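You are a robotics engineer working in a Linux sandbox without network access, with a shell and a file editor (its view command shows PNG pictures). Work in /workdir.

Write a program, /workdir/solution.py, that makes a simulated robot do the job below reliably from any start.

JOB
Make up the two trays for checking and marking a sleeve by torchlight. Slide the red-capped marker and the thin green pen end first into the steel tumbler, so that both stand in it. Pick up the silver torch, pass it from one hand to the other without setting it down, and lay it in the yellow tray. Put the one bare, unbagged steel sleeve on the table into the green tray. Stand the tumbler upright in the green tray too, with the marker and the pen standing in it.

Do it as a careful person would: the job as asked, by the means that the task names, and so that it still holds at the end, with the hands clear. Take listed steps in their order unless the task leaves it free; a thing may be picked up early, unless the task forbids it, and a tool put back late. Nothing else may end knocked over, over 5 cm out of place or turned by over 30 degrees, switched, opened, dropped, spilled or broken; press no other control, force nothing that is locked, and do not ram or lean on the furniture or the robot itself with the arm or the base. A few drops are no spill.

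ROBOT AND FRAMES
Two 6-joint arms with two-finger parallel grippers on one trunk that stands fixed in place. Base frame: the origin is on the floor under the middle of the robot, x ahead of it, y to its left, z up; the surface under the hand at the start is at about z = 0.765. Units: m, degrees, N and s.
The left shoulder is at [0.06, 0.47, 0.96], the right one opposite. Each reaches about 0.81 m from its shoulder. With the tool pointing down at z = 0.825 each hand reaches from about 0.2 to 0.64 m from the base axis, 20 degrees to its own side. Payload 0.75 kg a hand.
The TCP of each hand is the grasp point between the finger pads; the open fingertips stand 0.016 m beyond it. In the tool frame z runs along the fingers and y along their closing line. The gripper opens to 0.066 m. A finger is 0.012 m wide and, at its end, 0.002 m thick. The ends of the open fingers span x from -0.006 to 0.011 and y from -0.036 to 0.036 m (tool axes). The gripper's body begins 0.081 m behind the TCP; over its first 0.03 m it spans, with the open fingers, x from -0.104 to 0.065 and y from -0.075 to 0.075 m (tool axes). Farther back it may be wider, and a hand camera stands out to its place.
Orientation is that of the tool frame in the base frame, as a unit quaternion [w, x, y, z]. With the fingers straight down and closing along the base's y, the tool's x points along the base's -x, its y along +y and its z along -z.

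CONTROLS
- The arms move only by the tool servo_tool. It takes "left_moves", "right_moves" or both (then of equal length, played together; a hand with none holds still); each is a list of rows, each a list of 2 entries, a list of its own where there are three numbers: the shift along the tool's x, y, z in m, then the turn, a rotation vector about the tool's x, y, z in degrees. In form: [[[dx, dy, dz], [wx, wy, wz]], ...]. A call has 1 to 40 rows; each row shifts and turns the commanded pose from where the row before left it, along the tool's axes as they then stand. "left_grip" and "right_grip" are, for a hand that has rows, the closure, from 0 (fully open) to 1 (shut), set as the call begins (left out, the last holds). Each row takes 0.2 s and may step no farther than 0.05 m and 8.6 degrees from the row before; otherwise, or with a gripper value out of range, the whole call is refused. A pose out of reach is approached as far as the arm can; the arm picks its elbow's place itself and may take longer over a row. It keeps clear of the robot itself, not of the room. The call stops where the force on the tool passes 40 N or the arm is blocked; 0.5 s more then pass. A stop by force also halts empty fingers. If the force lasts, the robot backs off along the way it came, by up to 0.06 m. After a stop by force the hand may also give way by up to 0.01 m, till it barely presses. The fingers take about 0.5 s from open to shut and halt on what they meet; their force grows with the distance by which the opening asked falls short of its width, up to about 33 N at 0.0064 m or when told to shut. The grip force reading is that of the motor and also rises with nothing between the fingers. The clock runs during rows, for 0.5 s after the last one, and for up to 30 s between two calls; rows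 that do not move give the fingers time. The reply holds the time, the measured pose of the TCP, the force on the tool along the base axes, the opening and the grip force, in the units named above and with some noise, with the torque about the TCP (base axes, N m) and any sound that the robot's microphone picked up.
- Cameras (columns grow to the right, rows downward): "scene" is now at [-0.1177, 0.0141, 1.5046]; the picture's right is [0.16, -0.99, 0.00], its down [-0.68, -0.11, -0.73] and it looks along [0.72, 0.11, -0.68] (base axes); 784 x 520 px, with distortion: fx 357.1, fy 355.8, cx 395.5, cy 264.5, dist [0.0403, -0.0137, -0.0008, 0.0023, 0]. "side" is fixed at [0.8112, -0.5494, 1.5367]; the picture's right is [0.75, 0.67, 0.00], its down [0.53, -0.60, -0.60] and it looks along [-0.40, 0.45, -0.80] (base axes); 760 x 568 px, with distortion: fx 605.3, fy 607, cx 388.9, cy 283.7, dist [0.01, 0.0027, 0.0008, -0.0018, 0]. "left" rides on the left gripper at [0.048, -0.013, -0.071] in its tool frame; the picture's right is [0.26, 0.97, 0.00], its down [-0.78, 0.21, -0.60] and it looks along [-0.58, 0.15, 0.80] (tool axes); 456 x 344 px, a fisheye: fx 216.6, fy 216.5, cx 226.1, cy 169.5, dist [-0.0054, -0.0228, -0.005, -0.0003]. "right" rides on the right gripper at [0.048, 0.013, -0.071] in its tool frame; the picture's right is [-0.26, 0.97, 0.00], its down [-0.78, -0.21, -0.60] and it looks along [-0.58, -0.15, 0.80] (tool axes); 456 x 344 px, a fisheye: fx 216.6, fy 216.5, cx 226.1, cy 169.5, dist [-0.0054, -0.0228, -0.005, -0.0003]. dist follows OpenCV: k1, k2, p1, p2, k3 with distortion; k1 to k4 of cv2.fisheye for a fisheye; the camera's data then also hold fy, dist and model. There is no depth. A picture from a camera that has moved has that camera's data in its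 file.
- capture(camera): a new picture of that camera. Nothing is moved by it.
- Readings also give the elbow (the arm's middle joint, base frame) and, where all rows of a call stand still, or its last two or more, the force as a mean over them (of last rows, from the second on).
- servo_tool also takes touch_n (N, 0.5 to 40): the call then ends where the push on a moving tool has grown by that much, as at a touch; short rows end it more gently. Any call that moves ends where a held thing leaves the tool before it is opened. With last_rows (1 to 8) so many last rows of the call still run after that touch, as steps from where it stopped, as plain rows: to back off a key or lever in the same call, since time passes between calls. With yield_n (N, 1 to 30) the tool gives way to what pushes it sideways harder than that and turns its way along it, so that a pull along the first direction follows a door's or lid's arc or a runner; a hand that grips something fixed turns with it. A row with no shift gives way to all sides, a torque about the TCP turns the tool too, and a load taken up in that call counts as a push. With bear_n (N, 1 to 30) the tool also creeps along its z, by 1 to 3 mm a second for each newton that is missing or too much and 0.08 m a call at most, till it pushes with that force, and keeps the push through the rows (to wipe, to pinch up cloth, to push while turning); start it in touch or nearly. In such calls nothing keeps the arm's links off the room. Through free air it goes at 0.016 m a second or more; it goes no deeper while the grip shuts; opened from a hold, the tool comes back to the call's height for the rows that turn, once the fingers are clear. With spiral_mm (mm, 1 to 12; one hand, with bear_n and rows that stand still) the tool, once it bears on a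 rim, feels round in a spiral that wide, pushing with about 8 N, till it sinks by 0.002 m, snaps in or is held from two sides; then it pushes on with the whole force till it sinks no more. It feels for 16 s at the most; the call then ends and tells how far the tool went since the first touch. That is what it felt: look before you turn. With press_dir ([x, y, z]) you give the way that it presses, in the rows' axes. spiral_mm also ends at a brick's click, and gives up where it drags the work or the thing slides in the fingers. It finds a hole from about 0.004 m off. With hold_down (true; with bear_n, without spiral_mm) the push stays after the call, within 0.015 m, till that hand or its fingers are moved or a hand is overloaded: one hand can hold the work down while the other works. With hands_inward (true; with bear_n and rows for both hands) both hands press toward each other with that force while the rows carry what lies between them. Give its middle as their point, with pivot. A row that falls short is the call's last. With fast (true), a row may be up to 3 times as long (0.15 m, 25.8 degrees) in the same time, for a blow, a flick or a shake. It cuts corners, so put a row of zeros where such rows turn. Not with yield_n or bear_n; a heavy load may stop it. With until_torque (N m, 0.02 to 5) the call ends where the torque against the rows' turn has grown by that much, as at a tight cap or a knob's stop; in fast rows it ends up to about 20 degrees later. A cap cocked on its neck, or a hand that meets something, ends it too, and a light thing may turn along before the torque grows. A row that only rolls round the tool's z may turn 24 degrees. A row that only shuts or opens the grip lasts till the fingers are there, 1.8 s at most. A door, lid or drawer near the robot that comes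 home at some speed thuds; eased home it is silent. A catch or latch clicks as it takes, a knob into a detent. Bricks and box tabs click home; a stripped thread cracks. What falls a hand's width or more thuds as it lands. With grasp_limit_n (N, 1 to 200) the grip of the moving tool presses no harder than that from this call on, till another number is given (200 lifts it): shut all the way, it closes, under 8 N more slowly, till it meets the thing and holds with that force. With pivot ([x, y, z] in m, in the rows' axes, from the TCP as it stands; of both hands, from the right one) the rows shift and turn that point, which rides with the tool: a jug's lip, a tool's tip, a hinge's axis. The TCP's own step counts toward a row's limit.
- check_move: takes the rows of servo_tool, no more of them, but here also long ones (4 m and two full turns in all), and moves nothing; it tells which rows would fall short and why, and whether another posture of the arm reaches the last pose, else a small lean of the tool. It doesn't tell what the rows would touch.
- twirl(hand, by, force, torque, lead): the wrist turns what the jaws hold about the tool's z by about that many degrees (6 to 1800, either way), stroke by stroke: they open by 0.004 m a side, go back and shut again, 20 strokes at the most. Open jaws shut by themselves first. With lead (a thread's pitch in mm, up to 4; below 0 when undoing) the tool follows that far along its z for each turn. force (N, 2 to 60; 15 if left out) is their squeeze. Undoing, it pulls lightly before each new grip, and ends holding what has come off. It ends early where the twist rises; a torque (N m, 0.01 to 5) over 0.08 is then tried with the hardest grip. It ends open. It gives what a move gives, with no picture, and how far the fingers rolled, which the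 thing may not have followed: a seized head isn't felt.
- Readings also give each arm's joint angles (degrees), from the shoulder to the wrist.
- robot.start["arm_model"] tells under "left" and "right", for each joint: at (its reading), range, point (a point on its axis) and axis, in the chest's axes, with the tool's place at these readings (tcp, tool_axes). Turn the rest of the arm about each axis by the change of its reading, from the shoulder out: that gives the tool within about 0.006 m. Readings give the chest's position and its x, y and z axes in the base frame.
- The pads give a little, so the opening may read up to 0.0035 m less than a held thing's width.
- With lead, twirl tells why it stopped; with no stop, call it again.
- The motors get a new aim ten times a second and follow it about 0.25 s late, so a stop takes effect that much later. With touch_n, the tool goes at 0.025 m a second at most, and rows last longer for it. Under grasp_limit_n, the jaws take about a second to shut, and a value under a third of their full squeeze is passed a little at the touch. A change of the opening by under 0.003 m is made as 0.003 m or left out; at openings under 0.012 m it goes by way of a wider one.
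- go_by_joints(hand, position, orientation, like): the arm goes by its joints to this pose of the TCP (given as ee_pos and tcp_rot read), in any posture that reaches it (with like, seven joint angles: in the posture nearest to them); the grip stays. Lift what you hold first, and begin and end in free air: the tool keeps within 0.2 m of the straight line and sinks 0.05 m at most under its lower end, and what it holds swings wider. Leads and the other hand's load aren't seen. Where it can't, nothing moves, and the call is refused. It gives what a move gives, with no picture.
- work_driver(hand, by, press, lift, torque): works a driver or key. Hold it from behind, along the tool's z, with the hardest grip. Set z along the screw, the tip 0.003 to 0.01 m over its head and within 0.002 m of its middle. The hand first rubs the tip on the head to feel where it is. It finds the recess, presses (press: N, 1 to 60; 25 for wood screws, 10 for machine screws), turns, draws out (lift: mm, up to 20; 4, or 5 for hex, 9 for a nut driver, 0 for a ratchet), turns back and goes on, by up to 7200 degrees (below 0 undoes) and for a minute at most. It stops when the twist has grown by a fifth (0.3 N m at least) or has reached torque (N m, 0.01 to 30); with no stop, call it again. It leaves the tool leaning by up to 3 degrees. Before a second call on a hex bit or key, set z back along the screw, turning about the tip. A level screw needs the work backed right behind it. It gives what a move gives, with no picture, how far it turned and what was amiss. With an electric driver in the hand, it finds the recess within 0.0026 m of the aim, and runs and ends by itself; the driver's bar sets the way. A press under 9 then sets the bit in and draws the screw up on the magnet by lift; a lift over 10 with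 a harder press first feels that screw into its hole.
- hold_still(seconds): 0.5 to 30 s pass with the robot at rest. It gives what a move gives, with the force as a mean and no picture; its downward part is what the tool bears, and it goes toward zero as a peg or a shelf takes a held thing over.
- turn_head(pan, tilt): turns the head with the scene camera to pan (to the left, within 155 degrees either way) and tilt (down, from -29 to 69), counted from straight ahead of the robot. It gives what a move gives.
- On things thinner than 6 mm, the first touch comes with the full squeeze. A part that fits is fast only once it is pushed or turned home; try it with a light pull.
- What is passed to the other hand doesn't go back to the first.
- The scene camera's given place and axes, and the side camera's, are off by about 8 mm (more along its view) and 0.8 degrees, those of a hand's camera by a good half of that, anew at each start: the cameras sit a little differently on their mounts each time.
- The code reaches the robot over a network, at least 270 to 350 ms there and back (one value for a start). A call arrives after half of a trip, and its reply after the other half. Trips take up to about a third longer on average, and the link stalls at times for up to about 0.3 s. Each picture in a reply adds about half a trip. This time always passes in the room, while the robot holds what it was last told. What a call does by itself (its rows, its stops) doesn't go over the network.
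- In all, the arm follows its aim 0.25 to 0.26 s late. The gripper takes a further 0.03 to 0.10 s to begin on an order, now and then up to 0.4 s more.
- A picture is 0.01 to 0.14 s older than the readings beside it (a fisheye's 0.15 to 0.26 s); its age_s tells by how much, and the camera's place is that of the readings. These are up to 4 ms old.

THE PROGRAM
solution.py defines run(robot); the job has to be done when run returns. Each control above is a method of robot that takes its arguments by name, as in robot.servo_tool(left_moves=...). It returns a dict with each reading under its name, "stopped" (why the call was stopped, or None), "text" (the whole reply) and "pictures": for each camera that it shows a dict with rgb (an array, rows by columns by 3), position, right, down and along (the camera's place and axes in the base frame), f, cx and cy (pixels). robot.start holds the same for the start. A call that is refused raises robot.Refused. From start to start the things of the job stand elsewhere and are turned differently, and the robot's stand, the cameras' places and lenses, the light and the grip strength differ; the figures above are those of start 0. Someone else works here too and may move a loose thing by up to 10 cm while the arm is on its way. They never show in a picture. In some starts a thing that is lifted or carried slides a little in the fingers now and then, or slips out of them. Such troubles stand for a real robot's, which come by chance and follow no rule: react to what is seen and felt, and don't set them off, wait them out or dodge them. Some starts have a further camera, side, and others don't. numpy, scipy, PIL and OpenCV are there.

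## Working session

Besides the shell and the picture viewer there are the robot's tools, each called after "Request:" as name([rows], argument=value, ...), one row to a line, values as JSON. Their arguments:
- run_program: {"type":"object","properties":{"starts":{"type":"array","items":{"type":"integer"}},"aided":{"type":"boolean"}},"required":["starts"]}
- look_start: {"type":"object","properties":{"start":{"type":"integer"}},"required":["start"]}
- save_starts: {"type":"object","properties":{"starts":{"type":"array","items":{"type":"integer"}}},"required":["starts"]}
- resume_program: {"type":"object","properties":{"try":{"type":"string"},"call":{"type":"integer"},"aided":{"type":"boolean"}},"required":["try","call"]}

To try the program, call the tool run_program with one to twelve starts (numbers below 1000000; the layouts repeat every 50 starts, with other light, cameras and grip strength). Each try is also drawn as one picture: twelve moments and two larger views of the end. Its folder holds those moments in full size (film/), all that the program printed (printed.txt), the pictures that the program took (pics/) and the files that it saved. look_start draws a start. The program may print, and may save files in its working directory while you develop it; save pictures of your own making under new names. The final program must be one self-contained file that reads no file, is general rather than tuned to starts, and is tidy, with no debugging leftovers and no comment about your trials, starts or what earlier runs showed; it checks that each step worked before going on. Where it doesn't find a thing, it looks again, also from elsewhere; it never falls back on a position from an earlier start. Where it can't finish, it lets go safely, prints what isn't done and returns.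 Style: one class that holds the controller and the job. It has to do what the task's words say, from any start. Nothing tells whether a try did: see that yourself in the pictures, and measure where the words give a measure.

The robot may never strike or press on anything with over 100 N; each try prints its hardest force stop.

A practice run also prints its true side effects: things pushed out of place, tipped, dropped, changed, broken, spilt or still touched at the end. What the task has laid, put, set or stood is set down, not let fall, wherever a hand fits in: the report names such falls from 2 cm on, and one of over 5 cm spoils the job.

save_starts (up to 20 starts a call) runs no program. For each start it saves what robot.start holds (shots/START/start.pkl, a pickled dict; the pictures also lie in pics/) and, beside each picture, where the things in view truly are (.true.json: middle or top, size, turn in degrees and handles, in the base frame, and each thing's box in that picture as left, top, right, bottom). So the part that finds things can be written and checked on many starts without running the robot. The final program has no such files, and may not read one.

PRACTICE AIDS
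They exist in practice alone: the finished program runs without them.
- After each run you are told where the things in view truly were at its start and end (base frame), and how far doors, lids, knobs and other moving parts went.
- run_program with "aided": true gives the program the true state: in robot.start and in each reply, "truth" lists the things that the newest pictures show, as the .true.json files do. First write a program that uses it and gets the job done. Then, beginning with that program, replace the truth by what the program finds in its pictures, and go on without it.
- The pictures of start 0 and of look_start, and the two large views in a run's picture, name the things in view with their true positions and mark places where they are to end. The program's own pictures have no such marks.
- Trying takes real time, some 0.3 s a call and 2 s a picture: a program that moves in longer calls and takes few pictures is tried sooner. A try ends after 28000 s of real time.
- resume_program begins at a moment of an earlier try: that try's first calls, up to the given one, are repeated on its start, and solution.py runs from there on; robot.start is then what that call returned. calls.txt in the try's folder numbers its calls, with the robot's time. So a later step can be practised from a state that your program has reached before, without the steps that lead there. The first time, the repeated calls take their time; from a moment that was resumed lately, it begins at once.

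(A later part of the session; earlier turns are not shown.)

```bash
cd /workdir && cat src/c_vision.py
```

```text
# ------------------------------------------------------------------ vision

def camera_pose(picture):
    return pose(picture["position"], np.array([picture["right"], picture["down"], picture["along"]]).T)


def pixels(lens, points):
    """Pixel places of points in the camera's frame; far outside if it cannot see them."""
    x, y, z = np.moveaxis(points, -1, 0)
    k = lens["dist"]
    if lens["model"] == "fisheye":
        aside = np.hypot(x, y) + 1e-12
        angle = np.minimum(np.arctan2(aside, z), 1.4)
        a2 = angle * angle
        scale = angle * (1 + a2 * (k[0] + a2 * (k[1] + a2 * (k[2] + a2 * k[3])))) / aside
        x, y = x * scale, y * scale
    else:
        z = np.maximum(z, 0.55 * np.hypot(x, y))
        x, y = x / z, y / z
        r2 = x * x + y * y
        scale = 1 + r2 * (k[0] + r2 * (k[1] + r2 * k[4]))
        x, y = (x * scale + 2 * k[2] * x * y + k[3] * (r2 + 2 * x * x),
                y * scale + k[2] * (r2 + 2 * y * y) + 2 * k[3] * x * y)
    return np.stack([lens["f"] * x + lens["cx"], lens["fy"] * y + lens["cy"]], -1).astype(np.float32)


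def sample(image, places):
    """Interpolated values at pixel places (m, n, 2); zero outside the picture."""
    return cv2.remap(image, places, None, cv2.INTER_LINEAR)


def lens_mask(picture):
    """One where the picture is usable, else zero."""
    free = np.zeros(picture["rgb"].shape[:2], np.float32)
    free[3:-3, 3:-3] = 1
    if picture["model"] == "fisheye":
        rows, columns = np.indices(free.shape)
        free[np.hypot(columns - picture["cx"], rows - picture["cy"]) > picture["f"]] = 0
    return free


def analyse(picture):
    """A view: the picture with its tint channels and edge directions."""
    rgb = cv2.GaussianBlur(picture["rgb"].astype(np.float32), (0, 0), 0.7)
    grey = (rgb.max(2) > 70) & (rgb.max(2) < 235) & (rgb.min(2) > 0.6 * rgb.max(2))
    cast = np.median(rgb[grey] / rgb[grey].mean(1, keepdims=True), 0) if grey.any() else np.ones(3)
    rgb = rgb / cast.astype(np.float32)
    (r, g, b), top, tone = np.moveaxis(rgb, -1, 0), rgb.max(2) + 10, np.sqrt(rgb + 10)
    window = 51 if picture["model"] == "fisheye" else 25
    around = cv2.medianBlur(np.minimum(top, 255).astype(np.uint8), window)
    lightest = cv2.dilate(around, np.ones((window, window), np.uint8))
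    detail = tone - 0.8 * cv2.GaussianBlur(tone, (0, 0), 2.5)
    gx, gy = (cv2.Sobel(detail, cv2.CV_32F, dx, 1 - dx, scale=1 / 8) for dx in (1, 0))
    xx, yy, xy = (gx * gx).mean(2), (gy * gy).mean(2), (gx * gy).mean(2)
    floor = max(0.12, 2.5 * float(np.sqrt(np.percentile((xx + yy)[grey], 35))) if grey.any() else 0)
    field = np.dstack([xx - yy, 2 * xy]) / (xx + yy + floor ** 2)[..., None]
    tints = np.clip([(g - np.maximum(r, b)) / top / 0.24 - 0.2,
                     (np.minimum(r, g) - b) / top / 0.4 - 0.4,
                     (r - g - np.maximum(g - b, 0)) / top / 0.32 - 0.3,
                     (0.72 - top / lightest) / 0.25,
                     (rgb.min(2) + 10 - np.minimum(around, 225)) / 30 - 0.2,
                     (xx + yy) / (xx + yy + 4 * floor ** 2)], 0, 1).astype(np.float32)
    return Record(lens=picture, tone=tone, tints=tints, field=field, floor=floor, free=lens_mask(picture),
                  blurred={}, pose=camera_pose(picture))


def hide(view, points, margin=4):
    """Leave out the part of the view that the convex hull of these points covers."""
    local = carry(inverse(view.pose), points)
    local = local[unit(local)[:, 2] > 0.1]
    if len(local) > 2:
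        hull = cv2.convexHull(pixels(view.lens, local).round().astype(np.int32))
        cv2.fillConvexPoly(view.free, hull, 0)
        cv2.polylines(view.free, [hull], True, 0, 2 * margin)


def layers(view, blur):
    """Edge directions and tints, spread by that many pixels."""
    if blur not in view.blurred:
        field, tints = view.field, np.dstack(view.tints)
        if blur:
            field = cv2.GaussianBlur(field, (0, 0), blur) * (1 + 0.15 * blur)
            tints = cv2.GaussianBlur(tints, (0, 0), blur)
            tints[..., :BUSY - 1] = np.minimum(tints[..., :BUSY - 1] * (1 + 0.3 * blur), 1)
        view.blurred[blur] = field, tints
    return view.blurred[blur]


def agreement(view, form, poses, blur=0, least=0.5):
    """How well the view shows the shape at each pose (1 at best), and what share of it is in view.
    The score falls where that share is less than least."""
    if len(poses) > 1500:
        parts = [agreement(view, form, poses[k:k + 1500], blur, least) for k in range(0, len(poses), 1500)]
        return tuple(np.concatenate(part) for part in zip(*parts))
    field, tints = layers(view, blur)
    local = inverse(view.pose) @ poses
    points, across, shown, _ = outline(form, inverse(local)[:, :3, 3])
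    places = pixels(view.lens, carry(local, points))
    du, dv = np.moveaxis(unit(pixels(view.lens, carry(local, points + 0.001 * across)) - places), -1, 0)
    found = sample(field, places)
    weight = shown * sample(view.free, places)
    total = (weight * (found[..., 0] * (du * du - dv * dv) + found[..., 1] * 2 * du * dv)).sum(1)
    share = weight.sum(1) / np.maximum(shown.sum(1), 1)
    score = total / np.maximum(weight.sum(1), least * shown.sum(1) + 1)
    if len(form.spots):
        places = pixels(view.lens, carry(local, form.spots[:, :3]))
        found, tint, weight = sample(tints, places), form.spots[:, 3].astype(int), form.spots[:, 4]
        value = np.where(tint == STEEL, found[..., :3].max(-1), found[:, np.arange(len(tint)), tint - 1])
        missing, weight = np.where(weight > 0, 1 - value, value), abs(weight) * sample(view.free, places)
        score = score - (weight * missing).sum(1) / np.maximum(weight.sum(1) / abs(form.spots[:, 4]).sum(), 0.3)
    return score, share


def pixel_size(view, point):
    return np.linalg.norm(point - view.pose[:3, 3]) / view.lens["f"]


def marks(view, form, at):
    """The shape's edge marks that show at that pose: points (shape's frame), ways across
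    (base axes), tints, and the size of a pixel at each."""
    points, across, shown, tint = outline(form, carry(inverse(at), view.pose[None, :3, 3]))
    points, across = points[shown], across[shown] @ at[:3, :3].T
    size = np.linalg.norm(carry(at, points) - view.pose[:3, 3], axis=1) / view.lens["f"]
    return points, across, tint[shown[0]], size


def leverage(points, across, at):
    """How far each mark moves across its edge for each part of a twist of the pose."""
    return np.hstack([across, np.cross(points @ at[:3, :3].T, across)])


def measure_edges(view, form, at, reach):
    """Look for each edge mark of the shape at that pose, up to reach pixels aside. Gives the
    marks that are found, the ways across, how far off they are seen, and their weights."""
    points, across, tint, size = marks(view, form, at)
    steps = np.arange(-reach - 2, reach + 2.1, 0.5)
    rails = carry(at, points)[:, None] + (size[:, None] * steps)[..., None] * across[:, None]
    places = pixels(view.lens, carry(inverse(view.pose), rails))
    tone, steps = sample(view.tone, places), steps[4:-4]
    strength = np.linalg.norm(tone[:, 5:-3] - tone[:, 3:-5], axis=-1) / np.sqrt(3)
    colour = sample(layers(view, 0)[1], places)[np.arange(len(tint)), :, tint - 1]
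    strength *= np.where(tint[:, None] == STEEL, 1, np.clip(2 * (colour[:, :-8] - colour[:, 8:]), 0, 1))
    peak = (strength * np.exp(-0.7 * (steps / reach) ** 2)).argmax(1)
    inner = np.clip(peak, 1, len(steps) - 2)
    before, top, after = (strength[np.arange(len(peak)), inner + k] for k in (-1, 0, 1))
    offset = steps[inner] + 0.5 * np.clip((after - before) / np.maximum(2 * (2 * top - before - after), 1e-6), -1, 1)
    good = (peak == inner) & (top > 1.5 * view.floor) & (sample(view.free, places).min(1) > 0.9)
    weight = np.where(tint == STEEL, 0.6, 1.0) / size
    return points[good], across[good], (offset * size)[good], weight[good]


def fit(view, form, at, spread, least=0.5):
    """The shape's pose in the view, near the expected one. spread: rows of twists, each of one
    standard deviation. Also gives what the picture says of the twist from the expected pose."""
    points, across, _, size = marks(view, form, at)
    effect = leverage(points, across, at) @ spread.T / size[:, None]
    power, mix = np.linalg.eigh(2 * effect.T @ effect / max(len(points), 1))
    spread, reach = mix.T @ spread, np.sqrt(np.maximum(power, 1e-9))
    chance, kept, level, count = np.random.default_rng(0), np.zeros((1, len(spread))), 1.3 * reach.max(), 3000
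    while True:
        steps = chance.normal(size=(count, len(spread))) * np.minimum(1.3, level / reach)
        tries = np.vstack([kept, kept[np.arange(count) % len(kept)] + steps])
        score, _ = agreement(view, form, twisted(at, tries @ spread), int(np.clip(level / 2, 0, 4)), least)
        kept = tries[np.argsort(0.006 * (tries ** 2).sum(1) - score)[:12]]
        if level < 1:
            break
        level, count = min(level / 2, 6), 500

    amount = kept[0]
    for aside in (4, 3, 2.5):
        now = twisted(at, amount @ spread)
        points, across, offset, weight = measure_edges(view, form, now, aside)
        rows = leverage(points, across, now) * weight[:, None]
        wanted = offset * weight + rows @ (amount @ spread)
        for _ in range(4):
            trust = rows.T / (1 + (wanted - rows @ (amount @ spread)) ** 2)
            info, pull = trust @ rows, trust @ wanted
            amount = np.linalg.solve(spread @ info @ spread.T + np.eye(len(spread)), spread @ pull)
    now = twisted(at, amount @ spread)
    score, share = agreement(view, form, np.stack([now, twisted(at, kept[0] @ spread)]), 0, least)
    return Record(pose=now, score=score.mean(), share=share[0], info=info, pull=pull, strain=np.linalg.norm(amount))


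def stripe_votes(view, name, poses):
    """For each pose of a pen and each of its stripes: the point, the pixel, and the vote of the view,
    by the length that it sees. A stripe should show its tint more than both its sides do."""
    z, tint, weight = STRIPES[name].T
    radius, tint = SHAPES[name].rest[2, 3], tint.astype(int)
    points = carry(poses, vec(0, 0, z))
    rays = points - view.pose[:3, 3]
    across = np.cross(rays, poses[:, None, :3, 2])
    length = np.linalg.norm(across, axis=-1) / (rays ** 2).sum(-1) * np.linalg.norm(rays.mean((0, 1)))
    light = np.log(view.tone.max(2))
    maps = cv2.GaussianBlur(np.dstack([*view.tints[:RED], -light / 0.3, light / 0.15]), (0, 0),
                            0.3 * radius / pixel_size(view, points.mean((0, 1))))
    places = [pixels(view.lens, carry(inverse(view.pose), points + side * radius * unit(across))) for side in (-2, 0, 2)]
    left, middle, right = (sample(maps, at)[:, np.arange(len(z)), tint - 1] for at in places)
    ridge = np.clip(middle - np.maximum(left, right) - 0.3 * (tint == DARK), 0, 1)
    lacking = np.select([tint == BRIGHT, tint == DARK], [0.3, 1 - ridge], np.clip(1 - 2 * middle, 0, 1))
    return points, places[1], length * weight * (ridge - 0.5 * lacking * (weight > 0))


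def promising(view, form, points):
    """Which of these points are in view and have the shape's cue near them."""
    tint, reach = form.cue
    plain = (view.tints[tint - 1] * view.free < 0.2).astype(np.uint8)
    local = carry(inverse(view.pose), points)
    places = pixels(view.lens, local)[None]
    aside = sample(cv2.distanceTransform(plain, cv2.DIST_L2, 3), places)[0]
    return (aside * np.linalg.norm(local, axis=1) / view.lens["f"] < reach) & (sample(lens_mask(view.lens), places)[0] > 0.5)


def search(view, form, poses, step, least, count=6):
    """The best fits, the best first, among poses of a resting thing on a grid of that step."""
    size = pixel_size(view, poses[:, :3, 3].mean(0))
    score, _ = agreement(view, form, poses, int(np.clip(round(step / size / 2), 1, 4)), least)
    spread = np.diag([step, step, 0.5 * size, 0, 0, 0.12 * (form.period > 0)])
    fits = []
    while len(fits) < count and score.max() > 0:
        best = poses[score.argmax()]
        fits.append(fit(view, form, best, spread, least))
        near = np.linalg.norm(poses[:, :3, 3] - best[:3, 3], axis=1) < 2.5 * step
        score[near & (poses[:, :3, 2] @ best[:3, 2] > 0.8)] = -1
    return sorted(fits, key=lambda found: -found.score)
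```

```bash
cd /workdir && cat src/d_arms.py; sed -n 1,330p src/e_job.py
```

```text
# -------------------------------------------------------------------- arms
# Joints count as on the right arm. Costs are pure numbers: 0 is easy, 1 a little awkward.

AWKWARD, IMPOSSIBLE = 13.0, 30.0
SHOULDER = {"left": np.array([0.06, 0.47, 0.96]), "right": np.array([0.06, -0.47, 0.96])}
UPPER_ARM, ELBOW_OFFSET, FOREARM, TOOL = 0.3059, np.arctan2(0.06, 0.3), 0.3, 0.1997
LOWEST, HIGHEST = DEG * np.array([[-120, -95, 39, -170, 10, -170], [120, 69, 152, 170, 123, 170]])
LEEWAY = DEG * np.array([10, 8, 25, 25, 25, 25])
DOWN = np.diag([-1.0, 1.0, -1.0])
# Weight and friction leave each joint this far beyond its command, after it rose or fell.
LAG_RISING, LAG_FALLING = DEG * np.array([[-0.13, 0.35, -0.05, -0.15, -0.15, -0.2], [0.13, 2.3, 0.7, 0.18, 0.3, 0.2]])

WIDEST, PAD_X, TIP_Z = 0.066, 0.003, 0.016
# Sections of a finger: z, x from and to, y from and to beyond half the opening.
FINGER = np.array([(-0.081, -0.027, 0.031, 0.006, 0.030), (-0.052, -0.026, 0.031, 0.006, 0.030),
                   (-0.040, -0.021, 0.020, 0.005, 0.027), (-0.014, -0.0115, 0.0145, 0.003, 0.015),
                   (TIP_Z, -0.002, 0.009, 0.0, 0.003)])
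FINGER_CORNERS = np.array([(np.interp(z, *FINGER[:, [0, x]].T), np.interp(z, *FINGER[:, [0, y]].T), z)
                           for z in TIP_Z - np.array([0, 6, 13, 21, 30, 39, 48, 56, 68, 82, 97]) / 1000
                           for x in (1, 2) for y in (3, 4)])
# The rail, the camera and the motor of a hand, each from one corner to the other, and points on them and the wrist.
HAND_BOXES = np.array([[(-0.022, -0.075, -0.113), (0.022, 0.075, -0.081)],
                       [(0.030, -0.024, -0.110), (0.067, 0.024, -0.067)],
                       [(-0.104, -0.023, -0.135), (-0.022, 0.023, -0.087)]])
HAND_BODY = np.vstack([vec(*grid(*map(np.linspace, low, high, counts)))
                       for (low, high), counts in zip(HAND_BOXES, ((2, 7, 2), (2, 3, 2), (4, 2, 2)))]
                      + [0.04 * circle(6) + z * UP for z in (-0.15, -0.2, -0.24)])


def other(hand):
    return HANDS[1 - HANDS.index(hand)]


def forward(hand, angles):
    """The tool's poses at these joint angles."""
    swing, lift, bend, roll, pitch, spin = np.moveaxis(angles, -1, 0)
    upper_arm, forearm = about_z(swing) @ about_y(lift + ELBOW_OFFSET), about_z(swing) @ about_y(lift + bend)
    axes = forearm @ about_z(roll) @ about_y(pitch) @ about_z(spin)
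    return pose(SHOULDER[hand] + UPPER_ARM * upper_arm[..., 2] + FOREARM * forearm[..., 2] + TOOL * axes[..., 2], axes)


def joints(hand, poses):
    """Joint angles for poses of the tool, with the elbow up; out of reach, those of a stretched arm."""
    x, y, z = np.moveaxis(poses[..., :3, 3] - TOOL * poses[..., :3, 2] - SHOULDER[hand], -1, 0)
    span = np.clip(np.sqrt(x * x + y * y + z * z), 0.05, UPPER_ARM + FOREARM - 1e-4)
    swing, slope = np.arctan2(y, x), np.arctan2(np.hypot(x, y), z)
    lift = slope - np.arccos((UPPER_ARM ** 2 + span ** 2 - FOREARM ** 2) / (2 * UPPER_ARM * span)) - ELBOW_OFFSET
    fall = slope + np.arccos((FOREARM ** 2 + span ** 2 - UPPER_ARM ** 2) / (2 * FOREARM * span))
    wrist = about_y(-fall) @ about_z(-swing) @ poses[..., :3, :3]
    return np.stack([swing, lift, fall - lift, np.arctan2(wrist[..., 1, 2], wrist[..., 0, 2]),
                     np.arccos(np.clip(wrist[..., 2, 2], -1, 1)), np.arctan2(wrist[..., 2, 1], -wrist[..., 2, 0])], -1)


def sway(hand, angles):
    """The tool's twist for a unit turn of each joint, one column a joint."""
    at, near = forward(hand, angles), forward(hand, angles + 1e-5 * np.eye(6))
    return np.hstack([(near - at)[:, :3, 3], turn_of(near[:, :3, :3] @ at[:3, :3].T)]).T / 1e-5


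def joint_cost(angles):
    """The cost of being near the ends of the joints' ranges."""
    margin = np.minimum(angles - LOWEST, HIGHEST - angles) / LEEWAY
    return (2 * np.clip(1 - margin, 0, 3) ** 2 + 8 * np.clip(1 - 4 * margin, 0, 1) + IMPOSSIBLE * (margin < 0)).sum(-1)


def pinch_cost(room, margin):
    """The cost of passing with less room than the margin."""
    return 4 * np.clip(1 - room / margin, 0, 2) ** 2 + IMPOSSIBLE * (room < -0.003)


def finger_points(side, gap):
    return (FINGER_CORNERS + np.multiply.outer(gap, (0, 0.5, 0))[..., None, :]) * (1, side, 1)


def hand_points(gap):
    """Points on the hand, in the tool's frame, for each opening."""
    body = np.broadcast_to(HAND_BODY, np.shape(gap) + HAND_BODY.shape)
    return np.concatenate([finger_points(-1, gap), finger_points(1, gap), body], -2)


def backed(poses, by):
    """Poses of the tool drawn back along its fingers."""
    return shifted(poses, -by * poses[..., :3, 2])


def between(values, places, marks=None):
    """Rows interpolated at these places; the given rows stand at marks, or evenly from 0 to 1."""
    marks = np.linspace(0, 1, len(values)) if marks is None else marks
    return np.stack([np.interp(places, marks, column) for column in values.T], -1)


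def row_steps(poses):
    """The shifts and the turns (degrees) from each pose to the next, in its own axes."""
    steps = inverse(poses[:-1]) @ poses[1:]
    return steps[:, :3, 3], turn_of(steps[:, :3, :3]) / DEG


def cheapest(costs, dear_costs, batch=150, most=3000):
    """The index and total of the best option. dear_costs(indices) is asked only where it may matter."""
    order, best, total = np.argsort(costs)[:most], None, IMPOSSIBLE
    for first in range(0, len(order), batch):
        some = order[first:first + batch]
        some = some[costs[some] < total]
        if not len(some):
            break
        totals = costs[some] + dear_costs(some)
        if totals.min() < total:
            best, total = some[totals.argmin()], totals.min()
    return best, total


# ------------------------------------------------------------------ grasps
# A grasp is a pose of the tool in the thing's frame, with the opening before it and a cost.

# Standard deviations of a held thing's twist in the tool's axes: as it settles, and after a slip.
ROD_PLAY = [(0.005, 0.001, 0.003, 0.015, 0.08, 0.015), (0.015, 0.001, 0.009, 0.015, 0.24, 0.015)]
WALL_PLAY = [(0.004, 0.001, 0.004, 0.04, 0.05, 0.04), (0.008, 0.002, 0.008, 0.25, 0.2, 0.25)]


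def grasp_set(point, axes, depth, gap, cost, widths, play=ROD_PLAY):
    """Grasps that have the point on the pads' middle line, that deep behind the fingertips.
    widths: the least and the most that the fingers read when they hold the thing and nothing else."""
    poses = pose(point, axes) @ pose(vec(-PAD_X, 0, depth - TIP_Z), np.eye(3))
    return Record(poses=poses, gap=gap + 0 * cost, cost=cost, widths=widths, play=play)


def along_axis(place, facing, tilt, roll):
    """Tool axes and points for grasps across a lying thing, at a place on its axis."""
    axes = about_z(roll) @ about_y(-np.pi / 2) @ about_z(np.pi * (facing < 0)) @ about_y(tilt) @ DOWN
    return vec(0, 0, place), axes


def pen_grasps(name, upper_end, widths):
    """Near one end, best the one that is to stand up, with the fingertips at the table
    and the hand leaning away from the other end."""
    end, tilt, spare = grid((-1, 1), DEG * np.array([0, 10, 18, 26]), (0.012, 0.018, 0.026))
    radius, length = SHAPES[name].rest[2, 3], SHAPES[name].walls[-1, 0]
    depth = (min(radius + 0.001, 0.008) - 0.0055 * np.sin(tilt)) / np.cos(tilt)
    cost = 0.4 * abs(tilt - 18 * DEG) / (10 * DEG) + 30 * (0.026 - spare) + 0.4 * (end != upper_end)
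    return grasp_set(*along_axis(end * (length - 0.024), end, tilt, 0), depth, 2 * radius + spare, cost, widths)


def torch_grasps(place, rolls):
    facing, tilt, roll, gap = grid((-1, 1), DEG * np.array([-38, -27, -14, 0, 14, 27, 38]), DEG * np.array(rolls),
                                   (0.040, 0.052))
    depth = (0.015 - 0.0055 * abs(np.sin(tilt))) / np.cos(tilt)
    cost = 3 * tilt ** 2 + 2 * (abs(roll) - abs(roll).min())
    return grasp_set(*along_axis(place, facing, tilt, roll), depth, gap, cost, (0.022, 0.034))


def wall_grasps(radius, height, depth, taper, gap, widths):
    """One finger inside and one outside the wall, whose top is at that radius and height."""
    around, facing, tilt = grid(np.arange(24) * 15 * DEG, (-1, 1), DEG * 10.5 * np.arange(-5, 6))
    frame = pose(0 * UP, about_z(around)) @ pose((0, radius, height), about_x(-taper))
    axes = about_z(np.pi * (facing < 0)) @ about_y(tilt) @ DOWN
    cost = 5 * tilt ** 2 + 6 * (abs(tilt) > 45 * DEG)
    grasps = grasp_set(vec(0, 0, -0.3 * depth * np.cos(tilt)), axes, 0.7 * depth, gap, cost, widths, WALL_PLAY)
    grasps.poses = frame @ grasps.poses
    return grasps


def righting_grasps():
    """Across the narrow part of a tipped tumbler. To stand it up, the hand has to lean towards its mouth."""
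    facing, tilt, roll = grid((-1, 1), DEG * np.array([-40, -25, 0, 20, 30, 40]), DEG * np.arange(-2, 3) * 14)
    return grasp_set(*along_axis(0.028, facing, facing * tilt, roll), 0.012, WIDEST, abs(roll), (0.048, 0.063))


GRASPS = {"marker": pen_grasps("marker", 1, (0.011, 0.024)), "pen": pen_grasps("pen", -1, (0.003, 0.016)),
          "torch": torch_grasps(0.011, (-10, 0, 10)),
          "sleeve": wall_grasps(0.027, 0.035, 0.024, 0.0, 0.034, (0.002, 0.022)),
          "tumbler": wall_grasps(0.0345, TUMBLER_HEIGHT, 0.030, 6 * DEG, 0.026, (0.0012, 0.010))}
TAKE_OVER, RIGHTING = torch_grasps(-0.026, (-130, -112, 112, 130)), righting_grasps()


def in_tumbler(name, foot, towards, lean, end):
    """Poses of a pen in the tumbler's frame: its lower end at foot, leaning towards that
    bearing, with its own z up (end 1) or down (end -1)."""
    axes = about_z(towards) @ about_y(lean)
    flip = np.where(np.reshape(end, (-1, 1, 1)) > 0, about_z(np.pi), about_y(np.pi))
    return pose(foot + TUMBLER_FLOOR * UP + SHAPES[name].walls[-1, 0] * axes[..., 2], axes @ flip)


def stances(name):
    """The ways in which a pen may stand in the tumbler."""
    radius = SHAPES[name].rest[2, 3]
    feet = (0.024 - radius) * np.vstack([0 * UP, circle(6) / 2, circle(12)])
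    tops = (0.035 - radius) * np.vstack([0 * UP, circle(6) / 3, circle(14) * 2 / 3, circle(28)])
    foot, top, end = grid(np.arange(len(feet)), np.arange(len(tops)), (-1, 1))
    x, y, _ = (tops[top] - feet[foot]).T
    return in_tumbler(name, feet[foot], np.arctan2(y, x), np.arctan2(np.hypot(x, y), TUMBLER_HEIGHT - TUMBLER_FLOOR), end)


STANCES = {name: stances(name) for name in PENS}


# --------------------------------------------------------------------- job

GOALS = {"marker": "tumbler", "pen": "tumbler", "torch": "yellow tray", "sleeve": "green tray", "tumbler": "green tray"}
MIDDLE, ANYWHERE, OTHER_HAND = "middle of the table", "nearest free place", "other hand"
STEPS_A_THING = 20
PARKED = {hand: pose(SHOULDER[hand] + (0.22, 0, 0.10), DOWN) for hand in HANDS}
HEAD_VIEWS = ((0, 48), (-25, 52), (25, 52))
WORK_X, WORK_Y, STORE_X = (0.27, 0.76), (-0.8, 0.8), 0.67
PLATFORM_X, PLATFORM_Z = 0.18, 0.84
# Standard deviations of twists: the error of the head's camera; that of a hand at its usual place,
# which comes from offsets of the joints; the rest of it, which wanders with the posture.
HEAD_ERROR = np.r_[0.008, 0.008, 0.008, [1.0 * DEG] * 3]
HAND_ERROR = np.r_[0.0022, 0.0022, 0.0022, [2.8 * DEG] * 3]
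HAND_DRIFT = np.r_[0.003, 0.003, 0.003, [0.7 * DEG] * 3]
MOUNT_ERROR = np.r_[0.0045, 0.0035, 0.0045, [0.4 * DEG] * 3]
MODEL_ERROR = np.r_[0.001, 0.001, 0.001, [1.2 * DEG] * 3]


class Setback(Exception):
    """A move or a step did not work; it may on another go."""


class Job:
    """The controller of both arms, what it knows of the table, and the steps of the job."""

    def __init__(self, robot):
        self.robot, self.reading = robot, robot.start
        self.lag = {hand: (LAG_RISING + LAG_FALLING) / 2 for hand in HANDS}
        self.mount, self.last_posture = {}, {hand: self.posture(hand) for hand in HANDS}
        # The filter's state: the head's error twist, each arm's joint offsets and error twist,
        # and each thing's x, y and yaw.
        doubts = {"scene": np.diag(HEAD_ERROR), **dict.fromkeys(SHAPES, np.eye(3))}
        for hand in HANDS:
            usual = sway(hand, joints(hand, pose(SHOULDER[hand] + (0.43, 0, -0.01), DOWN)))
            doubts[hand] = block_diag(np.linalg.solve(usual, np.diag(HAND_ERROR)), np.diag(HAND_DRIFT))
        ends = np.cumsum([len(doubt) for doubt in doubts.values()])
        self.part = {name: np.arange(end - len(doubts[name]), end) for name, end in zip(doubts, ends)}
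        self.state = np.zeros(ends[-1])
        self.cov = block_diag(*(doubt @ doubt.T for doubt in doubts.values()))
        self.resting = set()    # things whose place on the table or in a tray is known
        self.held = {}          # thing: its hand, its pose in the tool's frame, the opening that frees it, its goals
        self.standing = {}      # pen: its pose in the tumbler's frame
        self.evidence = {name: np.zeros(len(STANCES[name])) for name in PENS}
        self.blocked = {name: [] for name in GOALS}    # places on a thing where the fingers met something else
        self.missed = {name: [] for name in SHAPES}    # places where a close look did not find a thing
        self.relayed, self.checked = set(), set()      # things set down half way; things seen at their goal
        self.tipped, self.torch_taker = False, None

    # ------------------------------------------------------- what is where

    def read_pose(self, hand):
        w, *xyz = self.reading[f"{hand}_tcp_rot"]
        return pose(self.reading[f"{hand}_ee_pos"], Rotation.from_quat([*xyz, w]).as_matrix())

    def posture(self, hand):
        return joints(hand, self.read_pose(hand))

    def reached(self, hand, angles):
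        """Where the tool truly is when the joints read these angles, as far as the errors are known."""
        offsets, twist = self.state[self.part[hand]].reshape(2, 6)
        return twisted(forward(hand, angles + offsets), twist)

    def angles(self, hand, poses):
        """The readings of the joints at which the tool truly has these poses."""
        offsets, twist = self.state[self.part[hand]].reshape(2, 6)
        return joints(hand, twisted(poses, -twist)) - offsets

    def tool(self, hand):
        return self.reached(hand, self.posture(hand))

    def opening(self, hand):
        return self.reading[f"{hand}_grip_width"]

    def load(self, hand):
        return next((name for name, hold in self.held.items() if hold.hand == hand), None)

    def is_tipped(self, name):
        return name == "tumbler" and self.tipped

    def form(self, name):
        return TIPPED_TUMBLER if self.is_tipped(name) else SHAPES[name]

    def known(self):
        placed = {*self.resting, *self.held}
        return [name for name in SHAPES if name in placed or name in self.standing and "tumbler" in placed]

    def tray_under(self, point):
        return next((tray for tray in TRAYS if tray in self.resting
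                     and (abs(carry(inverse(self.pose_of(tray)), point[None])[0, :2]) < TRAY_FOOT).all()), None)

    def pose_of(self, name):
        if name in self.held:
            return self.tool(self.held[name].hand) @ self.held[name].pose
        if name in self.standing:
            return self.pose_of("tumbler") @ self.standing[name]
        x, y, yaw = self.state[self.part[name]]
        raised = name not in TRAYS and self.tray_under(vec(x, y, TABLE)) is not None
        return resting(self.form(name), x, y, yaw, TABLE + TRAY_FLOOR * raised)

    def skin(self, name):
        """Points on a thing and on all that stands in it, in its own frame."""
        contents = [carry(at, SHAPES[pen].skin) for pen, at in self.standing.items() if name == "tumbler"]
        return np.vstack([SHAPES[name].skin, *contents])

    def note_resting(self, name, at, doubt):
        """Start a thing's place afresh, within doubt metres of that pose."""
        if name == "tumbler":
            self.tipped = bool(at[2, 2] < 0.5)
            self.standing = {} if self.tipped else self.standing
        part, heading = self.part[name], at[:2, 2 if self.form(name).period == 360 else 0]
        self.state[part] = *at[:2, 3], np.arctan2(heading[1], heading[0])
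        self.cov[part], self.cov[:, part] = 0, 0
        self.cov[part, part] = np.array([doubt, doubt, 10 * doubt]) ** 2
        self.resting.add(name)

    def note_dropped(self, hand):
        """What the hand held has slipped out: it is expected under where it was."""
        name = self.load(hand)
        if name:
            self.note_resting(name, self.pose_of(name), 0.005)
            del self.held[name]
            self.stir()

    def note_missed(self, name):
        """A close look has not found a thing at its place."""
        if name in self.resting:
            self.missed[name].append(self.pose_of(name)[:3, 3])
            self.resting.remove(name)

    def is_in(self, name, goal):
        """Whether all of a thing that is lower than the rim of that tray or tumbler is inside it."""
        skin = carry(inverse(self.pose_of(goal)) @ self.pose_of(name), SHAPES[name].skin)
        low = skin[skin[:, 2] < SHAPES[goal].walls[-1, 0] - 0.01, :2]
        return bool(np.all(abs(low) < np.add(TRAY_RIM, 0.003) if goal in TRAYS else np.hypot(*low.T) < 0.042))

    def is_done(self, name):
        goal = GOALS[name]
        if name in PENS:
            return name in self.standing
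        if self.is_tipped(name) or not ({name, goal} <= self.resting and self.is_in(name, goal)):
            return False
        if name == "sleeve":
            leaves_room = abs((inverse(self.pose_of(goal)) @ self.pose_of(name))[0, 3]) > 0.02
            return leaves_room or self.is_done("tumbler")
        return name != "torch" or self.torch_taker is not None

    # ------------------------------------------------------------- looking

    def calibrate(self, hand):
        """Find how the hand's camera sits on its mount from where it sees the open fingers."""
        view = analyse(self.robot.start["pictures"][hand])
        view.pose = inverse(self.read_pose(hand)) @ view.pose
        fingers = fit(view, OPEN_FINGERS, np.eye(4), np.diag(MOUNT_ERROR))
        self.mount[hand] = inverse(fingers.pose) @ view.pose if fingers.score > 0.6 else view.pose

    def drift(self, hand):
        """Forget as much of a hand's error twist as its arm has moved."""
        posture, part = self.posture(hand), self.part[hand][6:]
        kept = np.exp(-0.005 - np.linalg.norm((posture - self.last_posture[hand]) * (1, 1, 1, 0.5, 0.5, 0.3)) / 3)
        self.state[part] *= kept
        self.cov[part] *= kept
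        self.cov[:, part] *= kept
        self.cov[part, part] += (1 - kept ** 2) * HAND_DRIFT ** 2
        self.last_posture[hand] = posture

    def aim(self, view):
        """Give the view its camera's pose, as far as the errors are known."""
        if view.camera in HANDS:
            view.pose = self.tool(view.camera) @ self.mount[view.camera]
        else:
            view.pose = twisted(camera_pose(view.lens), self.state[self.part["scene"]])

    def link(self, view, carrier, point):
        """The twist of a point that rides with the head or a hand, for each change of the filter's state."""
        link, part = np.zeros((6, len(self.state))), self.part[carrier]
        link[:, part[-6:]] = np.eye(6)
        if carrier in HANDS:
            link[:, part[:6]] = sway(carrier, self.posture(carrier) + self.state[part[:6]])
        origin = self.tool(carrier) if carrier in HANDS else view.pose
        link[:3] += np.cross(link[3:].T, point - origin[:3, 3]).T
        return link

    def uncover(self, view, name, searching=False):
        """Mark the part of the view in which neither hands nor nearer things hide this thing.
        A search leaves out all other things but the trays; that for the green pen, the green tray too."""
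        def away(thing):
            return np.linalg.norm(carry(self.pose_of(thing), SHAPES[thing].skin).mean(0) - view.pose[:3, 3])

        placed = {*self.resting, *self.held}
        view.free = view.clear.copy()
        for thing in placed - {name, *TRAYS}:
            if searching or away(thing) < away(name) + 0.1 * (name in TRAYS):
                hide(view, carry(self.pose_of(thing), self.skin(thing) if thing in self.held else SHAPES[thing].skin))
        if name == "pen" and name not in self.held and "green tray" in placed:
            hide(view, carry(self.pose_of("green tray"), SHAPES["green tray"].skin))

    def take_view(self, camera):
        view = analyse(self.robot.capture(camera=camera)["pictures"][camera])
        view.camera = camera
        for hand in HANDS:
            self.drift(hand)
        self.aim(view)
        for hand in HANDS:
            for side, sections in itertools.product((-1, 1), (np.s_[:32], np.s_[28:])):
                hide(view, carry(self.tool(hand), finger_points(side, self.opening(hand))[sections]))
            if hand != camera:
                hide(view, carry(self.tool(hand), HAND_BODY))
        view.clear = view.free
        return view

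    def sight(self, view, name, leeway=1.0, least=0.5):
        """Fit a thing near its known place, at rest or in the other hand, and let the filter learn from it."""
        at, form, hold = self.pose_of(name), self.form(name), self.held.get(name)
        link = -self.link(view, view.camera, at[:3, 3])
        if hold:
            link += self.link(view, hold.hand, at[:3, 3])
        else:
            link[[0, 1, 5], self.part[name]] = 1
        depth = 0.012 * (at[:3, 3] - view.pose[:3, 3])
        doubt = link @ self.cov @ link.T + np.diag(((2.5 if hold else 1) * MODEL_ERROR) ** 2)
        doubt[:3, :3] += np.outer(depth, depth)
        found = fit(view, form, at, leeway * np.linalg.cholesky(doubt).T, 0.25 if hold else least)
        if found.score < form.sure or found.strain > 4.5:
            return False
        gain = self.cov @ link.T @ np.linalg.inv(np.eye(6) + found.info @ doubt)
        self.state += gain @ found.pull
        self.cov -= gain @ found.info @ link @ self.cov
        self.cov = (self.cov + self.cov.T) / 2
        self.aim(view)
        return True

    def best_fit(self, view, name, form):
        """The best sure fit of a shape on the table, as far as the view shows it well, or only around the
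        thing's known place; or None. The steel things beyond STORE_X are stock."""
        step, farthest = 0.008 + 0.004 * (name in TRAYS), STORE_X if name in ("sleeve", "tumbler") else WORK_X[1]
        x, y = grid(np.arange(WORK_X[0], farthest, step), np.arange(*WORK_Y, step))
        points = vec(x, y, TABLE + 0.012)
        near = np.linalg.norm(points - view.pose[:3, 3], axis=1) < (0.42 if view.camera in HANDS else 1.3)
        if name in self.resting:
            near &= np.linalg.norm((points - self.pose_of(name)[:3, 3])[:, :2], axis=1) < 0.13
        near &= promising(view, form, points)
        yaws = np.arange(0, form.period, 12) * DEG if form.period else self.state[self.part[name][2:]]
        place, yaw = grid(np.flatnonzero(near), yaws)
        least = 0.85 if name == "tumbler" else 0.65
        fits = search(view, form, resting(form, x[place], y[place], yaw), step, least) if near.any() else []
        for found, missed in itertools.product(fits, self.missed[name]):
            found.score -= 0.08 * (np.linalg.norm(found.pose[:3, 3] - missed) < 0.035)
        fits = [found for found in fits if found.share > least - 0.1 and found.score > form.sure]
        return max(fits, key=lambda found: found.score, default=None)

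    def discover(self, view, name):
        """Search the view for a thing. A tumbler that does not stand near its known place may lie there."""
        self.uncover(view, name, searching=True)
        found = self.best_fit(view, name, SHAPES[name] if name == "tumbler" and self.standing else SHAPES[name].sought)
        if not found and name == "tumbler" and name in self.resting and (self.tipped or view.camera not in HANDS):
            found = self.best_fit(view, name, TIPPED_TUMBLER.sought)
        if not found:
            return False
        self.standing.pop(name, None)
        self.note_resting(name, found.pose, 0.02)
        return self.sight(view, name, 0.1)

    def sight_held(self, view, name):
        """Fit a thing in the fingers. It may have slid or swung there; if by much, that has to show clearly."""
        form, hold, tool = self.form(name), self.held[name], self.tool(view.camera)
        at, least = tool @ hold.seat, max(0.9 * self.share(view, name), 0.25)
        fits = []
        for sizes in hold.grasps.play:
            spread = np.kron(np.eye(2), tool[:3, :3].T) * np.reshape(sizes, (6, 1))
            spread[:, :3] += np.cross(spread[:, 3:], at[:3, 3] - tool[:3, 3])
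            fits.append(fit(view, form, at, spread, least))
        fits[1].score -= 0.08 + 0.015 * fits[1].strain ** 2
        found = max(fits, key=lambda found: found.score * (found.strain < 4.5))
        seen = found.score > form.sure and found.strain < 4.5
        if seen:
            hold.pose = inverse(tool) @ found.pose
        return seen

    def sight_standing(self, view, name):
        """Weigh the stances of a pen in the tumbler, by what shows above the rim and through the mouth.
        Gives whether the pen shows there."""
        tumbler = self.pose_of("tumbler")
        points, places, votes = stripe_votes(view, name, tumbler @ STANCES[name])
        points, eye = carry(inverse(tumbler), points), carry(inverse(tumbler), view.pose[None, :3, 3])[0]
        part = (TUMBLER_HEIGHT - points[..., 2:]) / np.maximum(eye[2] - points[..., 2:], 1e-3)
        shown = (part[..., 0] < 0) | (np.linalg.norm((points + part * (eye - points))[..., :2], axis=-1) < 0.033)
        view.free = view.clear.copy()
        if name == "pen" and "marker" in self.standing:
            hide(view, carry(self.pose_of("marker"), SHAPES["marker"].skin), 1)
        score = (votes * shown * sample(view.free, places)).sum(1)
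        stands = score.max() > STANDS[name] * (0.6 if name in self.standing else 1)
        if stands or name in self.standing:
            self.evidence[name] = np.maximum(self.evidence[name] - self.evidence[name].max(), -2.5) + score
            upturned = STANCES[name][:, 2, 2] * self.standing.get(name, 0 * DOWN)[2, 2] < 0
            self.standing[name] = STANCES[name][(self.evidence[name] - 4 * upturned).argmax()]
        return stands

    def stir(self):
        """The pens in the tumbler may have been moved: earlier views count for little."""
        self.evidence = {name: 0.3 * evidence for name, evidence in self.evidence.items()}

    def look(self, camera, *wanted):
        """Take a picture and better the places of all that it shows. Gives the names of what is seen."""
        view, seen, missing = self.take_view(camera), set(), []
        for name, hold in self.held.items():
            self.uncover(view, name)
            if self.sight_held(view, name) if hold.hand == camera else name in wanted and self.sight(view, name):
                seen.add(name)
        for name in SHAPES:
            if name in self.resting:
                if name in wanted:
                    self.cov[self.part[name], self.part[name]] += np.array([0.003, 0.003, 0.03]) ** 2
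                self.uncover(view, name)
                share = self.share(view, name)
                if share > 0.35 and self.sight(view, name):
                    seen.add(name)
                elif share > 0.8 or name in wanted:
                    missing.append(name)
            elif name in wanted and name not in (*self.held, *PENS):
                missing.append(name)
        seen.update([name for name in missing if self.discover(view, name)])
        for name in PENS:
            if name not in (*self.resting, *self.held):
                stands = "tumbler" in seen and not self.tipped and self.sight_standing(view, name)
                if name in wanted and self.discover(view, name) or stands:
                    seen.add(name)
        return seen
```

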